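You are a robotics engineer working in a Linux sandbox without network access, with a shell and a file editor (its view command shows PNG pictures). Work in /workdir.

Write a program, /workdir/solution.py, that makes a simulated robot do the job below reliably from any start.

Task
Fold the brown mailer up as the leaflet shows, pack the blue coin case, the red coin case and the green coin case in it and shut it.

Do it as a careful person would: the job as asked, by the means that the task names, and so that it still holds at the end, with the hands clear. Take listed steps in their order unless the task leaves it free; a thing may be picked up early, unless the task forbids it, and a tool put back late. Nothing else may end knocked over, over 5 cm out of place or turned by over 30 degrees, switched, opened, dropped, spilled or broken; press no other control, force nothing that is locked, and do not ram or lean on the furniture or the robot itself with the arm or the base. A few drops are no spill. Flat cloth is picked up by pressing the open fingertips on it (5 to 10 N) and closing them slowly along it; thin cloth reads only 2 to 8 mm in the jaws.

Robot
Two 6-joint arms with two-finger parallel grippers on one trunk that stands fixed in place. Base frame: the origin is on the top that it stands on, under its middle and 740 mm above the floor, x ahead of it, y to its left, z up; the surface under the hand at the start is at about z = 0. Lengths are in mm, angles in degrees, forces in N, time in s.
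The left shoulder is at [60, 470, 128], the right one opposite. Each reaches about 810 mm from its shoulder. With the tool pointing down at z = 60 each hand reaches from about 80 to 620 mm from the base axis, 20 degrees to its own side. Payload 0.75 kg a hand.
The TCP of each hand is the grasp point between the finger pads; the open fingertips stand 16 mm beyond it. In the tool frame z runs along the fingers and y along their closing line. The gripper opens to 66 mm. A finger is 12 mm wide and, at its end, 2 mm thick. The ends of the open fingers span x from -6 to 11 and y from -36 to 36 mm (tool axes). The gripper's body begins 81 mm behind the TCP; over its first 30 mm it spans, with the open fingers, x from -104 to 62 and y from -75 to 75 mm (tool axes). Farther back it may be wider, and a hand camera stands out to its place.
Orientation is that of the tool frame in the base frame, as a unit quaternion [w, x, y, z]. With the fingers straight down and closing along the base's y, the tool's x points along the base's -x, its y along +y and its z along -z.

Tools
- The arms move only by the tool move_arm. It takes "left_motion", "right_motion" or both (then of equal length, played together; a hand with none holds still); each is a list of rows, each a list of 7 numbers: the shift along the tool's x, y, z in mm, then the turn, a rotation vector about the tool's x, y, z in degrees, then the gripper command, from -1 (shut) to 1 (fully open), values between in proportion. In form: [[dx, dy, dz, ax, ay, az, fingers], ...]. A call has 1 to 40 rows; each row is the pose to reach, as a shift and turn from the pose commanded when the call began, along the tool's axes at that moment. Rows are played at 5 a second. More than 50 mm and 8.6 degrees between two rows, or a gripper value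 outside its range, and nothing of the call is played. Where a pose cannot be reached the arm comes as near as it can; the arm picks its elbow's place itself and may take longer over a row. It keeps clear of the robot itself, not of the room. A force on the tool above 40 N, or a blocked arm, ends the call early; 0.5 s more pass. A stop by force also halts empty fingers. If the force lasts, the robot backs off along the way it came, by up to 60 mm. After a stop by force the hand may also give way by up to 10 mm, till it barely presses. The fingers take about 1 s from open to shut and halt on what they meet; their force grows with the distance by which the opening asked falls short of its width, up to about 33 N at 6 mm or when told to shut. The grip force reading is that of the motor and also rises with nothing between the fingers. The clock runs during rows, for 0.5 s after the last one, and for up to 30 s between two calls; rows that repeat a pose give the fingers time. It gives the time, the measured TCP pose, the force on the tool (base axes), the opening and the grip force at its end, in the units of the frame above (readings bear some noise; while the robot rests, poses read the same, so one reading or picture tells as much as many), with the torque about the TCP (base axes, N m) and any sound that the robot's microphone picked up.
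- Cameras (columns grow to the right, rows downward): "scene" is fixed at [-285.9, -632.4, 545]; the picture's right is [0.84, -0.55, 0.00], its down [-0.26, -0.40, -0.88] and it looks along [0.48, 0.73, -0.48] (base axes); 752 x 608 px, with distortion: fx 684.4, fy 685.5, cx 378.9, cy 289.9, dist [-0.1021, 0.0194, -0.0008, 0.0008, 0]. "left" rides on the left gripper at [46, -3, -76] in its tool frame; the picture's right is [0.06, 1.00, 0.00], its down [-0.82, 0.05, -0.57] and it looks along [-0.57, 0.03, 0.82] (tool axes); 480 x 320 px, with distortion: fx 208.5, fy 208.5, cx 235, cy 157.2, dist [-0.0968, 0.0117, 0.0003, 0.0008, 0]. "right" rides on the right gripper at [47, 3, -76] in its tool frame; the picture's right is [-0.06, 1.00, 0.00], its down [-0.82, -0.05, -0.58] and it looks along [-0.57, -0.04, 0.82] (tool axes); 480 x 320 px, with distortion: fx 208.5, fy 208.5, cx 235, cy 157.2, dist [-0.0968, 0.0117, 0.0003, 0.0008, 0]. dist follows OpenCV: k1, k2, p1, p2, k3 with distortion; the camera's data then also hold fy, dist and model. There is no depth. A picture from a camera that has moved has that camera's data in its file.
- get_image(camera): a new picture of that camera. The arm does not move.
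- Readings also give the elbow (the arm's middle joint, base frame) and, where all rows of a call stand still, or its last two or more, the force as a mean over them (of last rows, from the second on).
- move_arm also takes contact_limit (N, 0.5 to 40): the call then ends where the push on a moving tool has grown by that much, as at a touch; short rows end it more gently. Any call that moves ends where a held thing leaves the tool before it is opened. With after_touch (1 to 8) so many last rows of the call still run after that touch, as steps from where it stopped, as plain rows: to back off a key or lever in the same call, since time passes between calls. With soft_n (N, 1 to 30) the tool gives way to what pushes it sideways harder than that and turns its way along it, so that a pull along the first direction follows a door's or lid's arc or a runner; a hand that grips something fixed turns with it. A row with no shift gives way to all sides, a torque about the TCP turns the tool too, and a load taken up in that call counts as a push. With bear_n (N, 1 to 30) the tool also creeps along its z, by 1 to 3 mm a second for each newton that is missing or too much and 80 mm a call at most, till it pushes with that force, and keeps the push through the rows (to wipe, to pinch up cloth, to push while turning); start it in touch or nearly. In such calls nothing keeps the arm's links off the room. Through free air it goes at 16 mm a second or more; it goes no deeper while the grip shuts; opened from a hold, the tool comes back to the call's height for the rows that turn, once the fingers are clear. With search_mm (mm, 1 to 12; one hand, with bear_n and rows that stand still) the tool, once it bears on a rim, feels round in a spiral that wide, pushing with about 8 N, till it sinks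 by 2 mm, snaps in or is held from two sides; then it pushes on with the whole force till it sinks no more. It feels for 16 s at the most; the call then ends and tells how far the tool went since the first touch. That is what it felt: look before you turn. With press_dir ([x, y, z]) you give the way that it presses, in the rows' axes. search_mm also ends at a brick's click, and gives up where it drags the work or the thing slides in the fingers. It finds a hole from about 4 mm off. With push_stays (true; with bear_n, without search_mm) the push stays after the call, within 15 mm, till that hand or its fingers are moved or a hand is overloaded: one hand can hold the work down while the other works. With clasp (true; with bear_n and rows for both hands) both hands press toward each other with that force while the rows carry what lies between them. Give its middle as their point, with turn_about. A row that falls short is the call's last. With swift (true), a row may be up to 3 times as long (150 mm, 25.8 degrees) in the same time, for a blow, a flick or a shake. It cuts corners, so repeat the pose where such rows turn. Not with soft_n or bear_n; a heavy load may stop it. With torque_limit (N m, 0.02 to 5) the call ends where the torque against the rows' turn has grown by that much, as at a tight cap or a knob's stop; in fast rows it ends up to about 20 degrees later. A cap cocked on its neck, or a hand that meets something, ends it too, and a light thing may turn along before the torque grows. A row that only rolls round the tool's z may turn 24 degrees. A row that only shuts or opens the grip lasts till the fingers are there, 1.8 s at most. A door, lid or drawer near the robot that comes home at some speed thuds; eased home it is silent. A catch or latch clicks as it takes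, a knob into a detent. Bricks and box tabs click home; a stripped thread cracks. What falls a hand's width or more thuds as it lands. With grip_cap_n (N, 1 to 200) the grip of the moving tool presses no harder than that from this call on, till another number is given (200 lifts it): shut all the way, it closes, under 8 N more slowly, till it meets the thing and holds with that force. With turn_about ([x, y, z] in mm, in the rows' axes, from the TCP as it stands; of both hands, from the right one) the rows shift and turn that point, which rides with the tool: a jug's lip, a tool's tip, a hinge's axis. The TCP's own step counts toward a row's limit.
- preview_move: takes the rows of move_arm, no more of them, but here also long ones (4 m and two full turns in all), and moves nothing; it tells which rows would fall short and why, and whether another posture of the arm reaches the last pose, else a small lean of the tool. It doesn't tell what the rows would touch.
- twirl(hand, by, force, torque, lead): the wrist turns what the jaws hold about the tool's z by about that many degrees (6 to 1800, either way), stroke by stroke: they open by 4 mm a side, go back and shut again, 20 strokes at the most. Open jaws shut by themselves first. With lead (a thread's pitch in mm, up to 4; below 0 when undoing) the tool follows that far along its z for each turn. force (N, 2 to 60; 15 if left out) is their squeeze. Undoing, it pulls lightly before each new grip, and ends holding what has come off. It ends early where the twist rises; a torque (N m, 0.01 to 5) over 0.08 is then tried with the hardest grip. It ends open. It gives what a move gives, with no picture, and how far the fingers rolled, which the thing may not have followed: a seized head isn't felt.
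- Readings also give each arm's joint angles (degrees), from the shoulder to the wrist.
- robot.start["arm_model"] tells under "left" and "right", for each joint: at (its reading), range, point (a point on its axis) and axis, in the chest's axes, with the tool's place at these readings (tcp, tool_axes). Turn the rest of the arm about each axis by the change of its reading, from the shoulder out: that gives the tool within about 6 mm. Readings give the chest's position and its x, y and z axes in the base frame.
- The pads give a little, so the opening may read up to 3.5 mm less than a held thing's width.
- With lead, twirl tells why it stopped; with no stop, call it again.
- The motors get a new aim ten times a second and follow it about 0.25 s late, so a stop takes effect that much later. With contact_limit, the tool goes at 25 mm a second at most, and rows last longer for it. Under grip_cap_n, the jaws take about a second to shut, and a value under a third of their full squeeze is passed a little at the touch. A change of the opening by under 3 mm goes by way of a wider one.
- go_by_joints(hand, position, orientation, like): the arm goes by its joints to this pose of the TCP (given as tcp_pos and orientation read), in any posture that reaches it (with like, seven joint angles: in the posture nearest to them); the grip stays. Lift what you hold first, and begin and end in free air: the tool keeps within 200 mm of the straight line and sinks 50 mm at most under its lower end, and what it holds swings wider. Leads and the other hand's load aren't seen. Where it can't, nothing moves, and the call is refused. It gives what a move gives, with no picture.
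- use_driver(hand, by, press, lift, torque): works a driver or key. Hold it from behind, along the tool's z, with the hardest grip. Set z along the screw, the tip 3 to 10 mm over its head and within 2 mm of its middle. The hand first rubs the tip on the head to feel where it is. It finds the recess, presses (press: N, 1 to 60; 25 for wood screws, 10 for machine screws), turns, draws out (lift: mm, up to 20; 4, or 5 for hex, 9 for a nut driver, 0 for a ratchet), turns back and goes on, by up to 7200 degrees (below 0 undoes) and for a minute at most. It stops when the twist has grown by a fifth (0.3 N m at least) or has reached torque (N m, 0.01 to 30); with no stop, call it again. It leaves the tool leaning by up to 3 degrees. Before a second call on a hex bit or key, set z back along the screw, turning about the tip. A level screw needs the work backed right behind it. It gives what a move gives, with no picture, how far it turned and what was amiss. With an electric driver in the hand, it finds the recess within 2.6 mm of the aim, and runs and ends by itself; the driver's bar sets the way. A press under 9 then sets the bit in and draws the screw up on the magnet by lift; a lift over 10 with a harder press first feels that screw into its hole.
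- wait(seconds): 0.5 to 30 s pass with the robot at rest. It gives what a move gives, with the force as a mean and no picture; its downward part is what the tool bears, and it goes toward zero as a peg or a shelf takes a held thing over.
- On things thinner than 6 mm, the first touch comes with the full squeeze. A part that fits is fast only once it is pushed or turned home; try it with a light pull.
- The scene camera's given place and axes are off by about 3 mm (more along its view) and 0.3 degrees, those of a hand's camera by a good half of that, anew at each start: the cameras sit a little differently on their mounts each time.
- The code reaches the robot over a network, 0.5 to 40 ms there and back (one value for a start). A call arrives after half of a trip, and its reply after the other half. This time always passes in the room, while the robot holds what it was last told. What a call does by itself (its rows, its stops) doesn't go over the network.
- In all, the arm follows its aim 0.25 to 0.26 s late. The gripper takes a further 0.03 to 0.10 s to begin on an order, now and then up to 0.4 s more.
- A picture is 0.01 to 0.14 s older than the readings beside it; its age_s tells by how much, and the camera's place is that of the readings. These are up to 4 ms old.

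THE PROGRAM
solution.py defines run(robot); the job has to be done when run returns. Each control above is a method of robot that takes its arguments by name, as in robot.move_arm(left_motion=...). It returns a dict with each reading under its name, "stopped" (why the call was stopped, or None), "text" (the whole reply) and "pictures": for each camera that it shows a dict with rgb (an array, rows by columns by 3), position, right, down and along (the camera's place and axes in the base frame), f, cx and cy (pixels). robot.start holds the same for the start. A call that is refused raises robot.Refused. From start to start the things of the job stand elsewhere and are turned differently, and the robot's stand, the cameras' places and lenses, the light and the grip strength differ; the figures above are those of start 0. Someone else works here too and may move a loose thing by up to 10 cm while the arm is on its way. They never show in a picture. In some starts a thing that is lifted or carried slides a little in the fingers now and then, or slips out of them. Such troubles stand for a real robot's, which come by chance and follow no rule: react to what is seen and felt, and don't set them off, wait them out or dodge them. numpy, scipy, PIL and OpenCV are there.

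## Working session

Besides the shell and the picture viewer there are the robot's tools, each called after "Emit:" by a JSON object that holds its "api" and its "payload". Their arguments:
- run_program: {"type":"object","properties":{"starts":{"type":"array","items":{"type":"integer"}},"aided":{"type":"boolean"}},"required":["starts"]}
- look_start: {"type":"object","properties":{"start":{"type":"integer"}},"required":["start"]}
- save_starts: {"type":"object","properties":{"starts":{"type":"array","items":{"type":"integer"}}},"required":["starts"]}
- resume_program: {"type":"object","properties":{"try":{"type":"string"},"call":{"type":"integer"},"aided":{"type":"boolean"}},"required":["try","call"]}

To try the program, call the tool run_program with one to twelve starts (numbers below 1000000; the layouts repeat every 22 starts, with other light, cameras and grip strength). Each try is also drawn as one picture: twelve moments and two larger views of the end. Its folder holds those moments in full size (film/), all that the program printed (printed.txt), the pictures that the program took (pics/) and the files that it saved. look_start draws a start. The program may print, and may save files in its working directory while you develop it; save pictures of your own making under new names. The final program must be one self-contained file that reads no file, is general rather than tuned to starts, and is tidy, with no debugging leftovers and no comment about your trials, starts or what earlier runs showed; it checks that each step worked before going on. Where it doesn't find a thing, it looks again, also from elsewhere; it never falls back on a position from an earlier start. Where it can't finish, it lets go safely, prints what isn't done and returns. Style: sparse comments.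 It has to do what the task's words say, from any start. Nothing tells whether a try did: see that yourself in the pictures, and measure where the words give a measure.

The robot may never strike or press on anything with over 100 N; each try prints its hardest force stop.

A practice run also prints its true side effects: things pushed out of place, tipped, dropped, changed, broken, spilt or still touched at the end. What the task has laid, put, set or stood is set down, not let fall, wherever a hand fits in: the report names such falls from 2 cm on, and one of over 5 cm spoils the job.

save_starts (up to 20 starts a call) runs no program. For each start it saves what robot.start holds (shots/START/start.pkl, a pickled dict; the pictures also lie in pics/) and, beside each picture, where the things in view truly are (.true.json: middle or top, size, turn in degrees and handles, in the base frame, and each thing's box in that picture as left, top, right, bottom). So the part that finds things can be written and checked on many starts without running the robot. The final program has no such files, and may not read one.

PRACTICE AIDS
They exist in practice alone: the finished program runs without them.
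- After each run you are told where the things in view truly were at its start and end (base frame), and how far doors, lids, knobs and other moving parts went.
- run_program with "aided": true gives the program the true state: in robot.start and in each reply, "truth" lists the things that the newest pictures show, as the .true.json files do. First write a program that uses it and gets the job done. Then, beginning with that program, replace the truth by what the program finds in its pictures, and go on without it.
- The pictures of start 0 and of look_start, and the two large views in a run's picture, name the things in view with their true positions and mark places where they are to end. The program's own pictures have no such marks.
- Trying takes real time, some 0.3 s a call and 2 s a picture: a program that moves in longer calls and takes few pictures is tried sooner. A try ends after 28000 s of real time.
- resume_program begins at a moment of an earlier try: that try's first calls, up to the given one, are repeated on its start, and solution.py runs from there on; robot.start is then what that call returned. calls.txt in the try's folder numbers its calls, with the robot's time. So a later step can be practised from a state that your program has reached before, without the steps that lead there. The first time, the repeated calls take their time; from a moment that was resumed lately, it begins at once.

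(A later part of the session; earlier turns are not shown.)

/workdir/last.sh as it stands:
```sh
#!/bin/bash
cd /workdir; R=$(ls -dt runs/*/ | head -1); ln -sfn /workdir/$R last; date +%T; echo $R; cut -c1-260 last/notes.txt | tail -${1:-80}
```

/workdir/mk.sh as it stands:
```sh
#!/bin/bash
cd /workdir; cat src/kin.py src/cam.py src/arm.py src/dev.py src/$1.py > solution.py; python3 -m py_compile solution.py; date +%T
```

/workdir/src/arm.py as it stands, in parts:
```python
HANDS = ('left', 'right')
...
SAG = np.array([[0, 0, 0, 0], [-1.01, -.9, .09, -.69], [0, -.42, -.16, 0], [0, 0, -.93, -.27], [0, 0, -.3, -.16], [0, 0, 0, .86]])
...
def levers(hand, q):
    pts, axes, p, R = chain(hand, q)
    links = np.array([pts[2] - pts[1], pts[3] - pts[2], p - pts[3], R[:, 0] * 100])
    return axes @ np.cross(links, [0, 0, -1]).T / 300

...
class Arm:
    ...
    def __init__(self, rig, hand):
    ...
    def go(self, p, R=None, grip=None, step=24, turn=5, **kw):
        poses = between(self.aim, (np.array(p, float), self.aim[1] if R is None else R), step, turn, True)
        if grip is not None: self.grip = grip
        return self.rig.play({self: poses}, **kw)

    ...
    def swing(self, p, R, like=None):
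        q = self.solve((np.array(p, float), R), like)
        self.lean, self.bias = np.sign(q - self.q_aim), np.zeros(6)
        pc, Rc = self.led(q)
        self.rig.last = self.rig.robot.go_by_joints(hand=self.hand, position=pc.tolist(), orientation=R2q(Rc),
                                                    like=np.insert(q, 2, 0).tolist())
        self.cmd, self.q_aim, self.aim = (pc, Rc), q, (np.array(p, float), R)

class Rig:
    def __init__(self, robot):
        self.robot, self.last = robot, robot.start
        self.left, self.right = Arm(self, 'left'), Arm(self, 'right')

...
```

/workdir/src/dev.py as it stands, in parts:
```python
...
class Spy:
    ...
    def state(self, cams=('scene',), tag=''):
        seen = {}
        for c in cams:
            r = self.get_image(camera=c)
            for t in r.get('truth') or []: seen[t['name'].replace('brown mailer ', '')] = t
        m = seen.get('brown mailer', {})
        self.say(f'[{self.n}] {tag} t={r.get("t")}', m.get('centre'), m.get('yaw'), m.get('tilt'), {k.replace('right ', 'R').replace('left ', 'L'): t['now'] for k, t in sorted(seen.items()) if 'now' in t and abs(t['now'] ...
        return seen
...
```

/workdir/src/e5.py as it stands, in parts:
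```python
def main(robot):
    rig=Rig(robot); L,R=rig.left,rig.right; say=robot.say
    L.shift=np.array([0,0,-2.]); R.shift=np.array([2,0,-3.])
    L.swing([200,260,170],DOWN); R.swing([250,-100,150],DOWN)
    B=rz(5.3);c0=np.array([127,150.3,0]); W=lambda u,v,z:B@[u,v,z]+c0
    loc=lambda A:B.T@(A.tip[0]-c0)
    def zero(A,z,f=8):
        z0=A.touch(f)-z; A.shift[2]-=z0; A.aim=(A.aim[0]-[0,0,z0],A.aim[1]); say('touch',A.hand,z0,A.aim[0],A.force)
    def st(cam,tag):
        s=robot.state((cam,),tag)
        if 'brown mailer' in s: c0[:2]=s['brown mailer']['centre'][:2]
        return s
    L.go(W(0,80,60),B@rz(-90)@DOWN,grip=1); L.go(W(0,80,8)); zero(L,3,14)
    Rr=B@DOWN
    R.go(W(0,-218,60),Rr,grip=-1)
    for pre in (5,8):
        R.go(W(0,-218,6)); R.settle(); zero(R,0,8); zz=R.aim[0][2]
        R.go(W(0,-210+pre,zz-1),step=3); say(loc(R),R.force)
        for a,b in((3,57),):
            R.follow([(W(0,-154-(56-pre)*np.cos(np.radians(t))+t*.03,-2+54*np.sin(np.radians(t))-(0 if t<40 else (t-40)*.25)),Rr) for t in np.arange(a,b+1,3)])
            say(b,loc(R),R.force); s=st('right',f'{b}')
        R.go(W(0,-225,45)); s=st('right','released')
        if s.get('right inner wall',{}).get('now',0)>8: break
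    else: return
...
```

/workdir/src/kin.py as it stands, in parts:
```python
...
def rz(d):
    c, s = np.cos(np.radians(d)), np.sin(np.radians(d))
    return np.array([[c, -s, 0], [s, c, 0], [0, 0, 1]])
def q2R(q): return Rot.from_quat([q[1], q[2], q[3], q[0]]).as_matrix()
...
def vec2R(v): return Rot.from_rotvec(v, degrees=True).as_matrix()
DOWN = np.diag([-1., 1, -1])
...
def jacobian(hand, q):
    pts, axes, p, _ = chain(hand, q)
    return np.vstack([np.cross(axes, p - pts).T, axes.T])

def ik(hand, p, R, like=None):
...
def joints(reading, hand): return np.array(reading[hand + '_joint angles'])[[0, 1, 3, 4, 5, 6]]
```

```bash
cd /workdir && python3 - <<'E'
import json,glob,numpy as np
for s in range(20):
    T={}
    for f in glob.glob(f'shots/{s}/pics/*.true.json'):
        d=json.load(open(f))
        for t in (d if isinstance(d,list) else d.get('things',d)): T[t['name']]=t
    m=T.get('brown mailer',{})
    tr=[t for k,t in T.items() if 'tray' in k and 'brown' not in k]
    o=''
    for t in tr:
        c=t.get('centre') or t.get('top'); a=np.radians(t['yaw']); R=np.array([[np.cos(a),-np.sin(a)],[np.sin(a),np.cos(a)]])
        P=np.array([R@[i*t['size'][0]/2,j*t['size'][1]/2] for i in(-1,1) for j in (-1,1)])+c[:2]
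        o+=f" {t['name']} {c[:2]} top corner {P[P[:,1].argmax()].round()}"
    cl=T.get('red cloth',{})
    print(s,m.get('centre'),m.get('yaw',0)+90,o,'cloth',cl.get('centre'),cl.get('size'),cl.get('yaw'))
print([k for k in T if 'mailer' not in k])
E
```

```text
0 [119.0, 211.0, 2.0] 21.0  cloth [431.0, 130.0, 10.0] None None
1 [56.0, 194.0, 2.0] -18.0  cloth [432.0, 180.0, 10.0] None None
2 [107.0, 254.0, 2.0] 26.0  grey goods tray [145.0, -145.0] top corner [273. -59.] cloth [432.0, 230.0, 10.0] None None
3 [122.0, 155.0, 2.0] 11.0  cloth [430.0, 131.0, 10.0] None None
4 [29.0, 206.0, 2.0] 11.0  grey goods tray [171.0, -151.0] top corner [203.   0.] cloth [432.0, 230.0, 10.0] None None
5 [126.0, 250.0, 2.0] 4.0  grey goods tray [153.0, -144.0] top corner [285. -64.] cloth [432.0, 180.0, 10.0] None None
6 [57.0, 178.0, 2.0] 15.0  grey goods tray [148.0, -186.0] top corner [  16. -106.] cloth [432.0, 130.0, 10.0] None None
7 [127.0, 150.0, 2.0] 5.0  grey goods tray [137.0, -232.0] top corner [ 228. -107.] cloth [432.0, 130.0, 10.0] None None
8 [64.0, 169.0, 2.0] -19.0  grey goods tray [148.0, -191.0] top corner [221. -55.] cloth [432.0, 180.0, 10.0] None None
9 [106.0, 166.0, 2.0] 15.0  grey goods tray [144.0, -153.0] top corner [ 10. -76.] cloth [432.0, 130.0, 10.0] None None
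10 [60.0, 206.0, 2.0] 28.0  grey goods tray [215.0, -161.0] top corner [280. -21.] cloth [432.0, 130.0, 10.0] None None
11 [106.0, 201.0, 2.0] -8.0  grey goods tray [129.0, -225.0] top corner [187. -82.] cloth [432.0, 130.0, 10.0] None None
12 [90.0, 258.0, 2.0] 26.0  cloth [432.0, 230.0, 10.0] None None
13 [93.0, 196.0, 2.0] 17.0  cloth [432.0, 130.0, 10.0] None None
14 [58.0, 242.0, 2.0] 36.0  cloth None None None
15 [59.0, 179.0, 2.0] -11.0  grey goods tray [142.0, -244.0] top corner [  24. -145.] cloth [432.0, 130.0, 10.0] None None
16 [129.0, 183.0, 2.0] -9.0  grey goods tray [166.0, -235.0] top corner [188. -82.] cloth [431.0, 130.0, 10.0] None None
17 [136.0, 144.0, 2.0] -14.0  cloth [432.0, 80.0, 10.0] None None
18 [63.0, 230.0, 2.0] -13.0  grey goods tray [183.0, -141.0] top corner [197.  13.] cloth [432.0, 230.0, 10.0] None None
19 [86.0, 197.0, 2.0] 4.0  cloth [432.0, 130.0, 10.0] None None
['blue coin case', 'red coin case', 'green coin case', 'red cloth', 'leaflet', 'brown tray']
```

```bash
cd /workdir && cat runs/012_start7/notes.txt | cut -c1-200 | tail -22; python3 - <<'E'
import pickle,numpy as np
L=pickle.load(open('runs/012_start7/log.pkl','rb'))
for i in range(50,62): print(i,L[i][0],{k:(len(v) if isinstance(v,list) else v) for k,v in L[i][1].items()})
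rows={i:np.round(L[i][1]['right_motion'],3).tolist() for i in (55,58,59)}
open('src/e6.py','w').write('ROWS='+repr(rows)+'''
def main(robot):
    mv=lambda i: robot.move_arm(right_motion=ROWS[i])
    robot.wait(seconds=30); robot.state(('right',),'held 40')
    mv(58); mv(59); robot.state(('right',),'released')
    mv(55); robot.wait(seconds=30); robot.state(('right',),'held 30 more')
    mv(58); mv(59); robot.state(('right',),'released')
    robot.move_arm(left_motion=[[0,0,-20,0,0,0,1],[0,0,-40,0,0,0,1]])
    robot.state(('right','left'),'holder up')
    rig=Rig(robot); rig.last=robot.wait(seconds=.5); R=rig.right; R.__init__(rig,'right'); R.grip=-1; R.shift=np.array([2,0,-6.])
    B=rz(5.3);c0=np.array([128,150.3,0]); W=lambda u,v,z:B@[u,v,z]+c0
    R.swing(W(0,-200,70),B@DOWN)
    R.go(W(0,-180,42))
    for v in (-158,-150,-142,-134,-126,-110):
        R.go(W(0,v,42),step=4); robot.state(('right',),f'push {v}')
''')
E
./mk.sh e6
```

```text
[25] 57 t=None [128.0, 150.0, 2.0] -85.0 0 {'Rinner wall': 58.7, 'Rwall top': 4.6}
[27] released t=None [128.0, 150.0, 2.0] -85.0 0 {'Rinner wall': 26.0, 'Rwall top': 0.8}
100 [   1.1 -154.1   49.2] [ -2.  -11.1   0.1]
[30] at 100 t=None [128.0, 150.0, 2.0] -85.0 0 {'Rinner wall': 82.1, 'Router wall': 3.6, 'Rwall top': 11.6}
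[33] released from 100 t=None [128.0, 150.0, 2.0] -85.0 0 {'Rinner wall': 39.4, 'Rwall top': 1.3}
100 [  -0.1 -154.    47.9] [ -1.4 -11.5  -0.2]
[36] at 100 t=None [128.0, 150.0, 2.0] -85.0 0 {'Rinner wall': 85.5, 'Router wall': 6.5, 'Rwall top': 10.0}
[39] released from 100 t=None [128.0, 150.0, 2.0] -85.0 0 {'Rinner wall': 49.0, 'Rwall top': 1.4}
125 [  -0.6 -137.4   43.5] [ -2.  -10.5  -0.2]
[41] at 125 t=None [128.0, 150.0, 2.0] -85.0 0 {'Rinner wall': 101.9, 'Router wall': 8.1, 'Rwall top': 9.5}
[44] released from 125 t=None [128.0, 150.0, 2.0] -85.0 0 {'Rinner wall': 52.9}
150 [   0.9 -124.5   31.8] [ -1.3 -12.4   1.4]
[46] at 150 t=None [128.0, 150.0, 2.0] -85.0 0 {'Rinner wall': 128.6, 'Rwall top': 9.6}
[49] released from 150 t=None [128.0, 150.0, 2.0] -85.0 0 {'Rinner wall': 55.2}
170 [   1.2 -116.    19.7] [ -1.6 -10.6   1.5]
[51] at 170 t=None [128.0, 150.0, 2.0] -85.0 0 {'Rinner wall': 150.0, 'Rwall top': 8.5}
[54] released from 170 t=None [128.0, 150.0, 2.0] -85.0 0 {'Rinner wall': 76.5, 'Rwall top': 1.4}
170 [   0.4 -115.7   20.9] [ -0.8 -10.1   1.7]
[57] at 170 t=None [128.0, 150.0, 2.0] -85.0 0 {'Rinner wall': 152.3, 'Rwall top': 7.0}
[60] released from 170 t=None [128.0, 150.0, 2.0] -85.0 0 {'Rinner wall': 90.8, 'Rwall top': 1.5}
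[62] 10 s t=None [128.0, 150.0, 2.0] -85.0 0 {'Rinner wall': 90.8, 'Rwall top': 1.4}
[65] 40 s t=None [128.0, 150.0, 2.0] -85.0 0 {'Rinner wall': 90.7, 'Rwall top': 1.4}
50 move_arm {'right_motion': 15}
51 get_image {'camera': 'right'}
52 move_arm {'right_motion': 13}
53 move_arm {'right_motion': 2}
54 get_image {'camera': 'right'}
55 move_arm {'right_motion': 15}
56 wait {'seconds': 10}
57 get_image {'camera': 'right'}
58 move_arm {'right_motion': 13}
59 move_arm {'right_motion': 2}
60 get_image {'camera': 'right'}
61 wait {'seconds': 10}
19:19:23
```

Emit:
{"api": "resume_program", "payload": {"try": "012_start7", "call": 56, "aided": true}}

```text
start 7: the program ran to its end; ended at 177 s after 29 calls; force stops 0; side effects: sale mailer right inner is still touched; picture: runs/013_start7/film.png
truly, at the start (base frame, mm): brown mailer middle [127.0, 150.0, 2.0], turned -85.0 degrees; blue coin case middle [214.0, -195.0, 12.0], turned 118.0 degrees; brown mailer inside top [131.0, 151.0, 3.0], turned -85.0 degrees; red coin case middle [137.0, -232.0, 12.0], turned 110.0 degrees; green coin case middle [60.0, -268.0, 12.0], turned 121.0 degrees; brown mailer right lid wing middle [305.0, 63.0, 2.0], turned to -0.0 degrees (shut 90.0, open 0.0); brown mailer right back ear middle [221.0, 44.0, 2.0], turned to -0.0 degrees (shut 90.0, open 0.0); brown tray middle [460.0, -230.0, 15.0], turned -90.0 degrees; brown mailer right wall top middle [142.0, -4.0, 2.0], turned to -0.0 degrees (shut 90.0, open 0.0); brown mailer right outer wall middle [139.0, 28.0, 2.0], turned to 0.0 degrees (shut 90.0, open 0.0); brown mailer right inner wall middle [145.0, -35.0, 2.0], turned to -0.0 degrees (shut 90.0, open 0.0); brown mailer lid middle [294.0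, 166.0, 2.0], turned to 0.4 degrees (shut 90.0, open 0.0); brown mailer back wall middle [212.0, 158.0, 2.0], turned to 0.2 degrees (shut 90.0, open 0.0); red cloth middle [432.0, 130.0, 10.0], its own corners [[385.0, 322.0, 1.0], [374.0, -63.0, 1.0], [503.0, -63.0, 1.0], [478.0, 325.0, 2.0]], 41% lying open; brown mailer tuck flap middle [373.0, 173.0, 3.0], turned to 0.1 degrees (shut 90.0, open 0.0); grey goods tray middle [137.0, -232.0, 6.0], turned 115.0 degrees
truly, at the end (base frame, mm): brown mailer middle [132.0, 178.0, 2.0], turned -89.0 degrees; blue coin case middle [214.0, -195.0, 12.0], turned 118.0 degrees; brown mailer inside top [136.0, 178.0, 3.0], turned -89.0 degrees; red coin case middle [137.0, -232.0, 12.0], turned 110.0 degrees; green coin case middle [60.0, -268.0, 12.0], turned 121.0 degrees; brown mailer right inner wall middle [134.0, 32.0, 29.0], turned to 110.6 degrees (shut 90.0, open 0.0); brown mailer right wall top middle [134.0, 23.0, 3.0], turned to 2.2 degrees (shut 90.0, open 0.0); brown mailer right outer wall middle [134.0, 56.0, 2.0], turned to 0.8 degrees (shut 90.0, open 0.0); brown mailer left outer wall middle [130.0, 301.0, 2.0], turned to 0.1 degrees (shut 90.0, open 0.0); brown mailer right back ear middle [217.0, 65.0, 2.0], turned to -0.0 degrees (shut 90.0, open 0.0); brown mailer left front ear middle [47.0, 291.0, 2.0], turned to 0.0 degrees (shut 90.0, open 0.0); brown mailer front wall middle [48.0, 177.0, 2.0], turned to 0.0 degrees (shut 90.0, open 0.0); brown mailer left wall top middle [130.0, 333.0, 2.0], turned to -0.0 degrees (shut 90.0, open 0.0); brown mailer right front ear middle [51.0, 63.0, 2.0], turned to 0.0 degrees (shut 90.0, open 0.0); brown mailer left back ear middle [213.0, 294.0, 2.0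], turned to 0.0 degrees (shut 90.0, open 0.0); brown mailer back wall middle [217.0, 180.0, 2.0], turned to 0.2 degrees (shut 90.0, open 0.0)
truly, parts that move: brown mailer right lid wing turns from 90 (shut) to 0 (open) degrees: -0 at the start, -0 to -0 on the way, -0 at the end; brown mailer right back ear turns from 90 (shut) to 0 (open) degrees: -0 at the start, -0 to -0 on the way, -0 at the end; brown mailer right wall top turns from 90 (shut) to 0 (open) degrees: -0 at the start, -0.4 to 11.6 on the way, 2.2 at the end; brown mailer right outer wall turns from 90 (shut) to 0 (open) degrees: 0 at the start, -0.2 to 8.1 on the way, 0.8 at the end; brown mailer right inner wall turns from 90 (shut) to 0 (open) degrees: -0 at the start, -0 to 155 on the way, 110.6 at the end; brown mailer lid turns from 90 (shut) to 0 (open) degrees: 0.4 at the start, 0.4 to 0.4 on the way, 0.4 at the end; brown mailer back wall turns from 90 (shut) to 0 (open) degrees: 0.2 at the start, 0.2 to 0.2 on the way, 0.2 at the end; brown mailer tuck flap turns from 90 (shut) to 0 (open) degrees: 0.1 at the start, 0.1 to 0.1 on the way, 0.1 at the end
```

```bash
cd /workdir && ./last.sh
```

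```text
19:26:41
runs/013_start7/
[2] held 40 t=None [128.0, 150.0, 2.0] -85.0 0 {'Rinner wall': 154.9, 'Rwall top': 7.4}
[5] released t=None [128.0, 150.0, 2.0] -85.0 0 {'Rinner wall': 93.0, 'Rwall top': 1.5}
[8] held 30 more t=None [128.0, 150.0, 2.0] -85.0 0 {'Rinner wall': 155.0, 'Rwall top': 6.2}
[11] released t=None [128.0, 150.0, 2.0] -85.0 0 {'Rinner wall': 93.0, 'Rwall top': 1.5}
[14] holder up t=None [128.0, 152.0, 2.0] -85.0 0 {'Rinner wall': 93.0, 'Rwall top': 1.4}
[19] push -158 t=None [128.0, 152.0, 2.0] -85.0 0 {'Rinner wall': 93.0, 'Rwall top': 1.4}
[21] push -150 t=None [128.0, 153.0, 2.0] -85.0 0 {'Rinner wall': 96.2, 'Rwall top': 1.4}
[23] push -142 t=None [129.0, 157.0, 2.0] -86.0 0 {'Rinner wall': 100.3, 'Rwall top': 1.5}
[25] push -134 t=None [129.0, 162.0, 2.0] -86.0 0 {'Rinner wall': 102.4, 'Rwall top': 1.6}
[27] push -126 t=None [130.0, 165.0, 2.0] -87.0 0 {'Rinner wall': 107.5, 'Rwall top': 1.8}
[29] push -110 t=None [132.0, 178.0, 2.0] -89.0 0 {'Rinner wall': 110.6, 'Router wall': 0.8, 'Rwall top': 2.2}
```

```bash
cd /workdir && cat > an8.py <<'E'
import pickle,sys,numpy as np
exec(open('src/kin.py').read()); exec(open('src/arm.py').read())
np.set_printoptions(precision=2,suppress=True,linewidth=200)
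X={h:[] for h in HANDS}
for run in sys.argv[1:]:
    L=pickle.load(open(f'runs/{run}/log.pkl','rb'))
    cmd={h:(np.array(L[0][2][h+'_tcp_pos']),q2R(L[0][2][h+'_orientation'])) for h in HANDS}
    for name,kw,r in L[1:]:
        if name=='go_by_joints': cmd[kw['hand']]=(np.array(kw['position']),q2R(kw['orientation']))
        if name!='move_arm': continue
        for h in HANDS:
            m=kw.get(h+'_motion')
            if m is None: continue
            p,R=cmd[h]; cmd[h]=(p+R@m[-1][:3],R@vec2R(m[-1][3:6]))
            me=(np.array(r[h+'_tcp_pos']),q2R(r[h+'_orientation']))
            if r['stopped'] or 'out of reach' in r['text']: cmd[h]=me; continue
            q0=joints(r,h); q=ik(h,*me,q0); qc=ik(h,*cmd[h],q0)
            if q is None or qc is None: continue
            J=jacobian(h,q); tau=J[:3].T@np.array(r[h+'_ft_force'])/1000+J[3:].T@np.array(r[h+'_wrist_torque'])
            X[h].append(np.r_[qc-q,tau,levers(h,q).ravel(),(SAG*levers(h,q)).sum(1)])
for h in HANDS:
    A=np.array(X[h]); print(h,len(A))
    for j in range(6):
        e=A[:,j]; t=A[:,6+j]; lev=A[:,12:36].reshape(-1,6,4)[:,j]
        M=np.c_[-t,A[:,36+j]] if j else -t[:,None]
        c,*_=np.linalg.lstsq(M,e,rcond=None); print(j,'deg/Nm, sag gain',c,'rms',np.std(e-M@c).round(3),'range',e.min().round(2),e.max().round(2))
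E
python3 an8.py 005_start7 008_start7 009_start7 010_start7 011_start7 012_start7; python3 an8.py 005_start3
```

```text
Traceback (most recent call last):
  File "/workdir/an8.py", line 7, in <module>
    cmd={h:(np.array(L[0][2][h+'_tcp_pos']),q2R(L[0][2][h+'_orientation'])) for h in HANDS}
                     ~~~~~~~^^^^^^^^^^^^^^
TypeError: tuple indices must be integers or slices, not str
Traceback (most recent call last):
  File "/workdir/an8.py", line 7, in <module>
    cmd={h:(np.array(L[0][2][h+'_tcp_pos']),q2R(L[0][2][h+'_orientation'])) for h in HANDS}
                     ~~~~~~~^^^^^^^^^^^^^^
TypeError: tuple indices must be integers or slices, not str
```

```bash
cd /workdir && python3 an8.py 008_start7 009_start7 010_start7 011_start7 012_start7; python3 -c "
import pickle
L=pickle.load(open('runs/005_start3/log.pkl','rb')); print(type(L),len(L),[type(x) for x in L[0]],[type(x) for x in L[1]], L[1][0] if isinstance(L[1][0],str) else '')"
```

```text
left 84
0 deg/Nm, sag gain [0.48] rms 0.189 range -1.04 0.62
1 deg/Nm, sag gain [0.32 0.83] rms 0.649 range -2.04 0.56
2 deg/Nm, sag gain [0.22 0.77] rms 0.226 range -1.0 0.54
3 deg/Nm, sag gain [0.46 1.92] rms 0.2 range -0.61 0.51
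4 deg/Nm, sag gain [-0.08  3.08] rms 0.224 range -0.69 0.53
5 deg/Nm, sag gain [-0.85  1.31] rms 0.32 range -0.89 0.8
right 122
0 deg/Nm, sag gain [0.26] rms 0.156 range -0.49 0.51
1 deg/Nm, sag gain [0.31 0.73] rms 0.867 range -2.97 1.6
2 deg/Nm, sag gain [0.16 0.65] rms 0.253 range -1.55 0.91
3 deg/Nm, sag gain [ 0.95 -0.49] rms 0.187 range -1.03 0.44
4 deg/Nm, sag gain [0.05 0.16] rms 0.281 range -1.08 0.48
5 deg/Nm, sag gain [ 3.56 -0.62] rms 0.259 range -0.54 0.84
<class 'list'> 94 [<class 'str'>, <class 'str'>, <class 'tuple'>, <class 'dict'>] [<class 'str'>, <class 'str'>, <class 'tuple'>, <class 'dict'>] gj
```

```bash
cd /workdir && cat > an9.py <<'E'
import pickle,sys,numpy as np
exec(open('src/kin.py').read()); exec(open('src/arm.py').read())
np.set_printoptions(precision=2,suppress=True,linewidth=220)
run,H,a,b=sys.argv[1],sys.argv[2],int(sys.argv[3]),int(sys.argv[4])
L=pickle.load(open(f'runs/{run}/log.pkl','rb'))
cmd={h:(np.array(L[0][2][h+'_tcp_pos']),q2R(L[0][2][h+'_orientation'])) for h in HANDS}
for i,(name,kw,r) in enumerate(L):
    if name=='go_by_joints': cmd[kw['hand']]=(np.array(kw['position']),q2R(kw['orientation']))
    if name!='move_arm': continue
    for h in HANDS:
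        m=kw.get(h+'_motion')
        if m is None: continue
        p,R=cmd[h]; cmd[h]=(p+R@m[-1][:3],R@vec2R(m[-1][3:6]))
        me=(np.array(r[h+'_tcp_pos']),q2R(r[h+'_orientation']))
        if r['stopped'] or 'out of reach' in r['text']: cmd[h]=me; continue
        if h!=H or not a<=i<=b: continue
        q0=joints(r,h); q=ik(h,*me,q0); qc=ik(h,*cmd[h],q0)
        J=jacobian(h,q); F=np.array(r[h+'_ft_force']); tau=J[:3].T@F/1000+J[3:].T@np.array(r[h+'_wrist_torque'])
        print(i,(me[0]+me[1]@[2.5,0,16]).round(1),'F',F,'e',qc-q,'tau',tau)
E
python3 an9.py 012_start7 left 0 14; python3 an9.py 012_start7 right 12 30; grep -h touch runs/0{08,09,10,11}*/notes.txt; python3 an9.py 010_start7 right 0 32
```

```text
3 [119.5 229.8  60.7] F [ 1.3 -0.3  4. ] e [ 0.03  0.14  0.18 -0.   -0.05 -0.29] tau [-0.32 -0.86 -1.06 -0.17  0.06  0.02]
4 [118.5 230.    8.2] F [ 0.4 -0.6  2.9] e [-0.1   0.13  0.11 -0.11  0.14 -0.12] tau [-0.12 -0.63 -0.73  0.01  0.03  0.06]
5 [118.4 230.6   6.9] F [ 0.2 -1.5  3.7] e [-0.09  0.26  0.01 -0.11  0.11 -0.11] tau [-0.02 -0.91 -1.24  0.1  -0.13  0.06]
6 [118.5 230.5   5.2] F [-1.3 -0.2  2.7] e [-0.05  0.04  0.21 -0.15 -0.13 -0.04] tau [ 0.22 -0.52 -0.39  0.31  0.16  0.11]
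7 [119.  230.2   4.3] F [-0.6 -1.7  5. ] e [-0.01  0.12  0.28 -0.06 -0.18 -0.06] tau [ 0.2  -1.22 -1.48  0.17 -0.1   0.05]
8 [119.1 230.2   4.2] F [-2.5  2.  15.2] e [-0.03  0.41  0.32  0.03 -0.41 -0.15] tau [ 0.38 -3.32 -1.98  0.09  0.72  0.11]
12 [144.1 -67.3   7.2] F [-0.1 -1.3 -4.2] e [-0.43 -2.37 -0.35  0.2  -0.19 -0.5 ] tau [-0.07  1.74  1.39 -0.1   0.12  0.  ]
13 [145.5 -67.2   7.5] F [ 0.   0.7 -3.8] e [-0.34 -2.59 -0.33  0.16 -0.36 -0.28] tau [ 0.09  1.58  0.79 -0.06 -0.06 -0.03]
14 [146.  -65.7   9. ] F [ 1.2  7.9 -2.8] e [-0.04 -2.5   0.14 -0.1   0.13  0.05] tau [ 0.23  0.42 -2.1   0.05 -1.5  -0.02]
15 [145.5 -67.2   8. ] F [0.3 4.5 0.8] e [-0.09 -1.31  0.16 -0.03 -0.16 -0.04] tau [ 0.29 -0.65 -1.68  0.15 -0.75 -0.01]
16 [146.3 -66.9   7.4] F [-0.7  3.5  3. ] e [-0.01 -0.51  0.08  0.03 -0.    0.12] tau [ 0.62 -1.4  -1.77  0.21 -0.48 -0.03]
17 [146.6 -66.6   7. ] F [0.6 0.3 2.8] e [-0.03 -0.36  0.1   0.13 -0.02  0.05] tau [-0.18 -1.01 -0.67 -0.13  0.1  -0.04]
18 [146.5 -66.2   6.2] F [0.  1.1 3.5] e [-0.03 -0.26  0.11  0.09 -0.01  0.07] tau [ 0.14 -1.41 -1.12 -0.03 -0.07 -0.04]
19 [146.5 -66.    4.8] F [0.2 1.8 3. ] e [-0.04 -0.28  0.16  0.09 -0.04  0.06] tau [ 0.09 -1.27 -1.25  0.   -0.2  -0.01]
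20 [146.5 -66.2   4.3] F [-0.3  1.4  2.9] e [-0.03 -0.13  0.17  0.09 -0.18  0.07] tau [ 0.26 -1.16 -1.03  0.03 -0.09 -0.01]
21 [146.6 -66.1   3.2] F [-0.2  2.4  3.5] e [-0.01 -0.1   0.21  0.09 -0.25  0.09] tau [ 0.31 -1.52 -1.55  0.06 -0.29 -0.02]
22 [146.5 -66.1   2. ] F [0.  1.2 9.1] e [-0.03 -0.06  0.22  0.09 -0.29  0.08] tau [ 0.18 -3.67 -2.49  0.01 -0.04 -0.07]
23 [147.  -59.6   2. ] F [ -2.7 -21.7  10. ] e [ 0.49  0.28 -1.14  0.04 -1.08  0.62] tau [-0.76 -1.77  5.47 -0.28  4.41 -0.07]
24 [144.4 -29.7  51.7] F [ -2.1 -15.2   9.3] e [ 0.28  0.78 -0.94  0.27 -0.22  0.22] tau [-0.29 -3.29  2.19 -0.2   2.99 -0.1 ]
26 [149.1 -73.   49.5] F [ 2.   8.2 -1.1] e [-0.03 -2.38  0.69  0.09 -0.62  0.  ] tau [-0.02  0.05 -2.4  -0.08 -1.56 -0.02]
28 [146.7 -69.3  13.8] F [1.6 2.6 3.3] e [ 0.09  0.13  0.22 -0.07 -0.54  0.08] tau [-0.44 -1.51 -1.75 -0.12 -0.45  0.03]
29 [141.4  -3.3  51.2] F [ -2.  -11.1   0.1] e [ 0.21  0.06 -0.81  0.15 -0.07  0.46] tau [ 0.05  0.5   3.22 -0.04  2.12 -0.05]
    z0=A.touch(f)-z; A.shift[2]-=z0; A.aim=(A.aim[0]-[0,0,z0],A.aim[1]); say('touch',A.hand,z0,A.aim[0],A.force)
  File "solution.py", line 224, in touch
    raise Stuck(f'the {self.hand} hand found nothing to touch')
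<run_path>.Stuck: the right hand found nothing to touch
touch right 2.610337926410752 [142.5  91.5  -6.1] [-0.9 -5.2 11. ]
touch left 3.2070890666326157 [  1.4 183.8  -2.7] [ 0.8  4.6 22.4]
touch left -2.4406296155725418 [137.  151.2   1.9] [-0.5  3.4 13.7]
touch right 5.394260029853205 [147.8 -73.7  -3.4] [0.5 1.5 3.5]
touch left -0.49974300693878426 [137.  151.2   1. ] [ 0.5 -0.6 14.9]
touch right -3.195375587300372 [147.1 -66.8  -2.8] [ 1.8  2.5 13.2]
touch right 3.636208422284218 [123.5  79.7  -4.1] [-0.6 -3.2 12.1]
touch left 0.0033897424315405544 [  0.1 208.8  -0. ] [ 0.8  0.6 11.6]
touch left -0.12400018909628585 [  5.1 211.5  -1.4] [-1.6 -0.4 15.5]
10 [144.6 -63.7  64.9] F [0.4 1.7 1.8] e [-0.12 -0.76  0.91  0.21 -0.47 -0.38] tau [-0.02 -0.79 -1.01 -0.02 -0.31  0.01]
11 [143.4 -65.8  12.5] F [0.7 2.2 2.7] e [-0.17 -0.29  0.58  0.13 -0.73 -0.42] tau [-0.09 -1.17 -1.33 -0.03 -0.28 -0.  ]
12 [143.8 -66.1   9.7] F [ 1.1  7.2 -1. ] e [-0.3  -2.    0.45  0.13 -0.35 -0.3 ] tau [ 0.18 -0.2  -2.25  0.03 -1.32 -0.  ]
13 [144.8 -66.6   9.3] F [-0.5  0.7 -3.4] e [-0.32 -2.11 -0.47  0.13  0.04 -0.33] tau [ 0.25  1.31  0.62  0.07 -0.14  0.01]
14 [145.3 -66.7   9.8] F [-0.4 -0.3 -4.1] e [-0.25 -2.17 -0.61  0.13  0.34 -0.26] tau [ 0.16  1.6   1.04  0.05 -0.05 -0.02]
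15 [145.3 -66.9  10. ] F [ 0.5  2.1 -4.6] e [-0.25 -2.25 -0.69  0.16  0.48 -0.28] tau [-0.01  1.53  0.23 -0.05 -0.58 -0.01]
16 [146.9 -66.8   9.8] F [-1.5 -0.5 -1.1] e [ 0.04 -1.06 -0.36 -0.04  0.18  0.24] tau [ 0.57  0.61  0.65  0.19  0.24 -0.01]
17 [147.  -66.2   9.3] F [ 0.3 -0.7  1. ] e [ 0.07 -0.28 -0.07 -0.11  0.26  0.2 ] tau [-0.18 -0.51 -0.19 -0.06 -0.04 -0.  ]
18 [146.8 -67.5   8. ] F [-1.6  1.5  3.8] e [ 0.12 -0.21  0.08 -0.17  0.01  0.28] tau [ 0.75 -1.51 -1.19  0.34 -0.05  0.03]
19 [146.7 -67.5   6.7] F [0.6 1.4 3.4] e [ 0.11 -0.18  0.09 -0.18 -0.02  0.27] tau [-0.11 -1.39 -1.23 -0.03 -0.13 -0.01]
20 [146.7 -68.    5.5] F [0.  0.2 3.1] e [ 0.11 -0.13  0.08 -0.14 -0.17  0.25] tau [ 0.03 -1.14 -0.68 -0.    0.12 -0.01]
21 [146.7 -67.7   4.7] F [-0.4  1.5  3.9] e [ 0.05 -0.02  0.06 -0.04 -0.12  0.14] tau [ 0.28 -1.57 -1.29  0.14 -0.09  0.01]
22 [146.6 -67.3   3.1] F [0.1 1.4 1.9] e [ 0.04 -0.01  0.02 -0.08  0.02  0.15] tau [ 0.08 -0.75 -0.79  0.02 -0.09  0.  ]
23 [146.6 -67.3   1.8] F [ 1.8  2.5 13.2] e [ 0.05  0.01  0.03 -0.08 -0.01  0.16] tau [-0.49 -5.48 -4.06 -0.13 -0.31 -0.01]
24 [145.7 -59.6   2. ] F [ -1.6 -20.    4.2] e [ 0.51  0.21 -1.09  0.01 -0.94  0.66] tau [-1.06  0.43  6.18 -0.42  3.99 -0.05]
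25 [145.5 -57.8  15.6] F [ -1.4 -11.3  -3.8] e [ 0.47 -2.77 -1.14  0.32 -0.93  0.7 ] tau [-0.32  2.67  4.91 -0.21  2.21 -0.1 ]
27 [144.9 -46.2  37.9] F [ -2.8 -21.7   7.7] e [ 0.51  0.1  -1.55  0.39 -0.82  0.72] tau [-0.58 -1.71  5.17 -0.38  4.4  -0.13]
29 [141.8 -12.7  52.1] F [ -1.5 -11.4   4.3] e [ 0.37  0.49 -0.71 -0.03 -0.1   0.63] tau [-0.21 -1.42  2.18 -0.14  2.17 -0.07]
31 [146.  -71.2  45.9] F [ 1.3  9.  -2. ] e [-0.11 -2.62  0.49 -0.12 -0.07 -0.22] tau [ 0.27  0.38 -2.36  0.1  -1.64  0.01]
```

```bash
cd /workdir && python3 an9.py 009_start7 right 0 30 | cut -c1-170; python3 an9.py 011_start7 right 0 30 | cut -c1-170;  python3 an9.py 007_start7 right 0 30 | cut -c1-170
```

```text
3 [139.2  93.8  65.3] F [-1.4 -7.8  1.2] e [ 0.04 -0.49 -0.45  0.18 -0.35 -0.2 ] tau [ 0.16 -0.1   1.99 -0.08  1.54 -0.01]
4 [139.   92.   18.5] F [0.8 1.7 3.5] e [-0.01 -0.   -0.03  0.39 -0.2  -0.35] tau [-0.25 -1.98 -1.64 -0.01 -0.46 -0.04]
5 [137.7  91.9  15.3] F [0.  0.4 2.6] e [-0.07 -0.15  0.01  0.13 -0.26 -0.24] tau [ 0.08 -1.31 -0.85  0.01 -0.09 -0.04]
6 [137.5  91.7  14. ] F [1.4 2.5 3.1] e [-0.06 -0.03 -0.19  0.01 -0.09 -0.02] tau [-0.55 -1.85 -1.79 -0.05 -0.61 -0.02]
7 [137.8  91.6  12.7] F [-0.1  2.   2.4] e [-0.03 -0.01 -0.2  -0.01 -0.11  0.03] tau [ 0.28 -1.33 -1.25  0.09 -0.31 -0.04]
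8 [137.7  91.7  10.9] F [-0.1  0.7  3.1] e [-0.01 -0.12 -0.02 -0.11 -0.32  0.1 ] tau [ 0.14 -1.61 -1.1   0.08 -0.16 -0.01]
9 [137.8  91.2   9.5] F [0.3 1.5 3.7] e [ 0.02  0.03 -0.31 -0.19 -0.07  0.09] tau [ 0.03 -2.05 -1.6   0.04 -0.38 -0.05]
10 [137.9  91.8   8.7] F [-0.8  1.6  3.6] e [ 0.02  0.   -0.12 -0.17 -0.22  0.06] tau [ 0.59 -1.99 -1.53  0.18 -0.33 -0.01]
11 [138.   92.2   8.6] F [0.7 0.6 5.9] e [ 0.03  0.1  -0.04 -0.21 -0.28  0.08] tau [-0.29 -3.16 -2.05  0.04 -0.38 -0.02]
12 [137.7  92.4   8.5] F [-1.  -4.5  7.3] e [-0.03  0.26 -0.07 -0.06 -0.27  0.03] tau [ 0.28 -3.44 -0.87  0.07  0.45 -0.07]
13 [137.8  92.8   8.5] F [-1.4 -6.6  9.2] e [-0.03  0.4  -0.03 -0.05 -0.33 -0.11] tau [ 0.3  -4.25 -0.8   0.07  0.71 -0.05]
14 [138.1  93.4   8.6] F [-0.9 -5.2 11. ] e [ 0.03  0.53  0.   -0.24 -0.27  0.19] tau [ 0.12 -5.43 -1.92  0.16  0.27 -0.01]
3 [120.9  81.3  64.4] F [ -2.1 -10.1  -1.4] e [ 0.01 -0.38 -0.53  0.44 -0.32 -0.44] tau [0.5  1.2  3.31 0.04 1.97 0.02]
4 [118.9  79.3  13.7] F [-0.3  2.1  3.8] e [-0.03 -0.15 -0.02 -0.03 -0.3   0.27] tau [ 0.32 -2.09 -1.73  0.09 -0.43 -0.03]
5 [119.5  79.   11. ] F [-0.6  0.5  3.1] e [ 0.01 -0.24 -0.09  0.07 -0.2   0.26] tau [ 0.39 -1.57 -0.99  0.1  -0.09 -0.03]
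6 [119.3  78.8  10.2] F [0.6 2.4 2.7] e [ 0.01 -0.11 -0.2  -0.03 -0.16  0.17] tau [-0.13 -1.57 -1.53 -0.04 -0.48 -0.05]
7 [119.3  78.9   9.8] F [-0.2  2.   5. ] e [ 0.01 -0.03 -0.11 -0.01 -0.33  0.14] tau [ 0.28 -2.68 -2.03  0.1  -0.42 -0.04]
8 [119.4  79.3   9.8] F [0.6 1.3 8.3] e [ 0.    0.16 -0.2   0.03 -0.18  0.11] tau [-0.23 -4.46 -2.99  0.01 -0.58 -0.02]
9 [119.6  79.9   9.7] F [ 0.1  1.3 10.9] e [ 0.06  0.21  0.   -0.11 -0.37  0.22] tau [ 0.06 -5.83 -3.78  0.06 -0.67 -0.05]
10 [119.8  80.4   9.7] F [0.  1.3 9.2] e [ 0.09  0.33  0.06 -0.19 -0.39  0.38] tau [ 0.1  -4.91 -3.22  0.12 -0.57 -0.01]
11 [119.8  80.4   9.6] F [-0.6 -3.2 12.1] e [ 0.09  0.45  0.14 -0.16 -0.59  0.35] tau [ 0.16 -5.96 -2.66  0.1   0.17 -0.02]
12 [146.7 -83.4  67.1] F [0.9 1.6 3.1] e [ 0.1  -0.22  0.33  0.09 -0.4  -0.12] tau [-0.18 -1.14 -1.25 -0.14 -0.18 -0.03]
13 [146.2 -84.4  20.8] F [-1.3  1.5  3. ] e [ 0.06  0.13  0.19  0.1  -0.59 -0.18] tau [ 0.61 -1.14 -1.03  0.28 -0.08  0.02]
14 [146.8 -84.1  16.7] F [-0.3  0.2  2.8] e [ 0.02 -0.13  0.11 -0.06 -0.45  0.01] tau [ 0.16 -0.92 -0.54  0.04  0.18 -0.03]
15 [147.  -84.2  16.3] F [ 1.   6.4 -0.6] e [ 0.28 -1.81  0.07 -0.25 -0.08  0.26] tau [ 0.19 -0.27 -2.1   0.1  -1.18  0.  ]
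16 [147.1 -83.8  16.5] F [ 0.8  2.7 -1.8] e [ 0.33 -1.99 -0.82 -0.22  0.25  0.28] tau [-0.14  0.64 -0.37  0.02 -0.36  0.07]
17 [147.1 -83.5  16.7] F [ 0.8  1.5 -3.4] e [ 0.39 -2.13 -0.96 -0.26  0.64  0.3 ] tau [-0.19  1.14  0.2  -0.07 -0.38  0.02]
18 [147.2 -83.1  16.9] F [-0.3 -2.6  1.6] e [ 0.33 -0.58 -0.29 -0.13 -0.03  0.06] tau [-0.12 -0.2   0.73 -0.01  0.7  -0.  ]
19 [146.7 -82.4  16.1] F [0.3 0.  2.4] e [ 0.18 -0.24  0.09 -0.03 -0.01 -0.14] tau [-0.12 -0.92 -0.59 -0.05  0.03 -0.  ]
20 [146.5 -82.7  14.6] F [ 0.3 -0.2  2.6] e [ 0.08 -0.28  0.23  0.18 -0.23 -0.13] tau [-0.14 -0.89 -0.47 -0.09  0.16  0.01]
21 [146.4 -82.7  13.8] F [0.5 1.5 2.6] e [ 0.08 -0.15  0.18  0.15 -0.2  -0.11] tau [-0.08 -1.02 -1.06 -0.04 -0.15  0.02]
22 [146.5 -83.1  12.6] F [1.1 1.4 3. ] e [ 0.1  -0.05  0.11  0.15 -0.22 -0.09] tau [-0.31 -1.17 -1.16 -0.14 -0.14  0.01]
23 [146.1 -83.2  10.3] F [0.6 1.5 3.2] e [ 0.12 -0.06 -0.06 -0.02  0.04  0.02] tau [-0.12 -1.24 -1.2  -0.02 -0.13  0.02]
24 [145.2 -83.    9. ] F [0.7 0.4 3.9] e [-0.03 -0.1   0.05  0.02 -0.14  0.08] tau [-0.19 -1.46 -1.02 -0.13  0.03 -0.05]
25 [145.2 -82.9   7.7] F [1.2 0.7 3.3] e [-0.04 -0.09  0.09  0.02 -0.18  0.07] tau [-0.38 -1.21 -0.97 -0.2   0.01 -0.02]
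26 [145.  -82.7   7. ] F [0.7 0.8 4.7] e [-0.06  0.03  0.08 -0.01 -0.18  0.07] tau [-0.19 -1.79 -1.34 -0.11 -0.02 -0.01]
27 [145.  -82.6   4.9] F [-0.1  1.   3.6] e [-0.07 -0.05  0.07 -0.01 -0.09  0.07] tau [ 0.11 -1.38 -1.08  0.07 -0.04  0.02]
28 [144.8 -83.1   2.9] F [-0.1  0.5  3.8] e [-0.11 -0.13  0.1   0.07 -0.25 -0.02] tau [ 0.07 -1.4  -0.95  0.05  0.06  0.01]
29 [145.  -82.5   2. ] F [-0.3 -0.2  9.7] e [-0.09 -0.1   0.19  0.03 -0.27  0.02] tau [ 0.11 -3.58 -2.03  0.05  0.29 -0.01]
```

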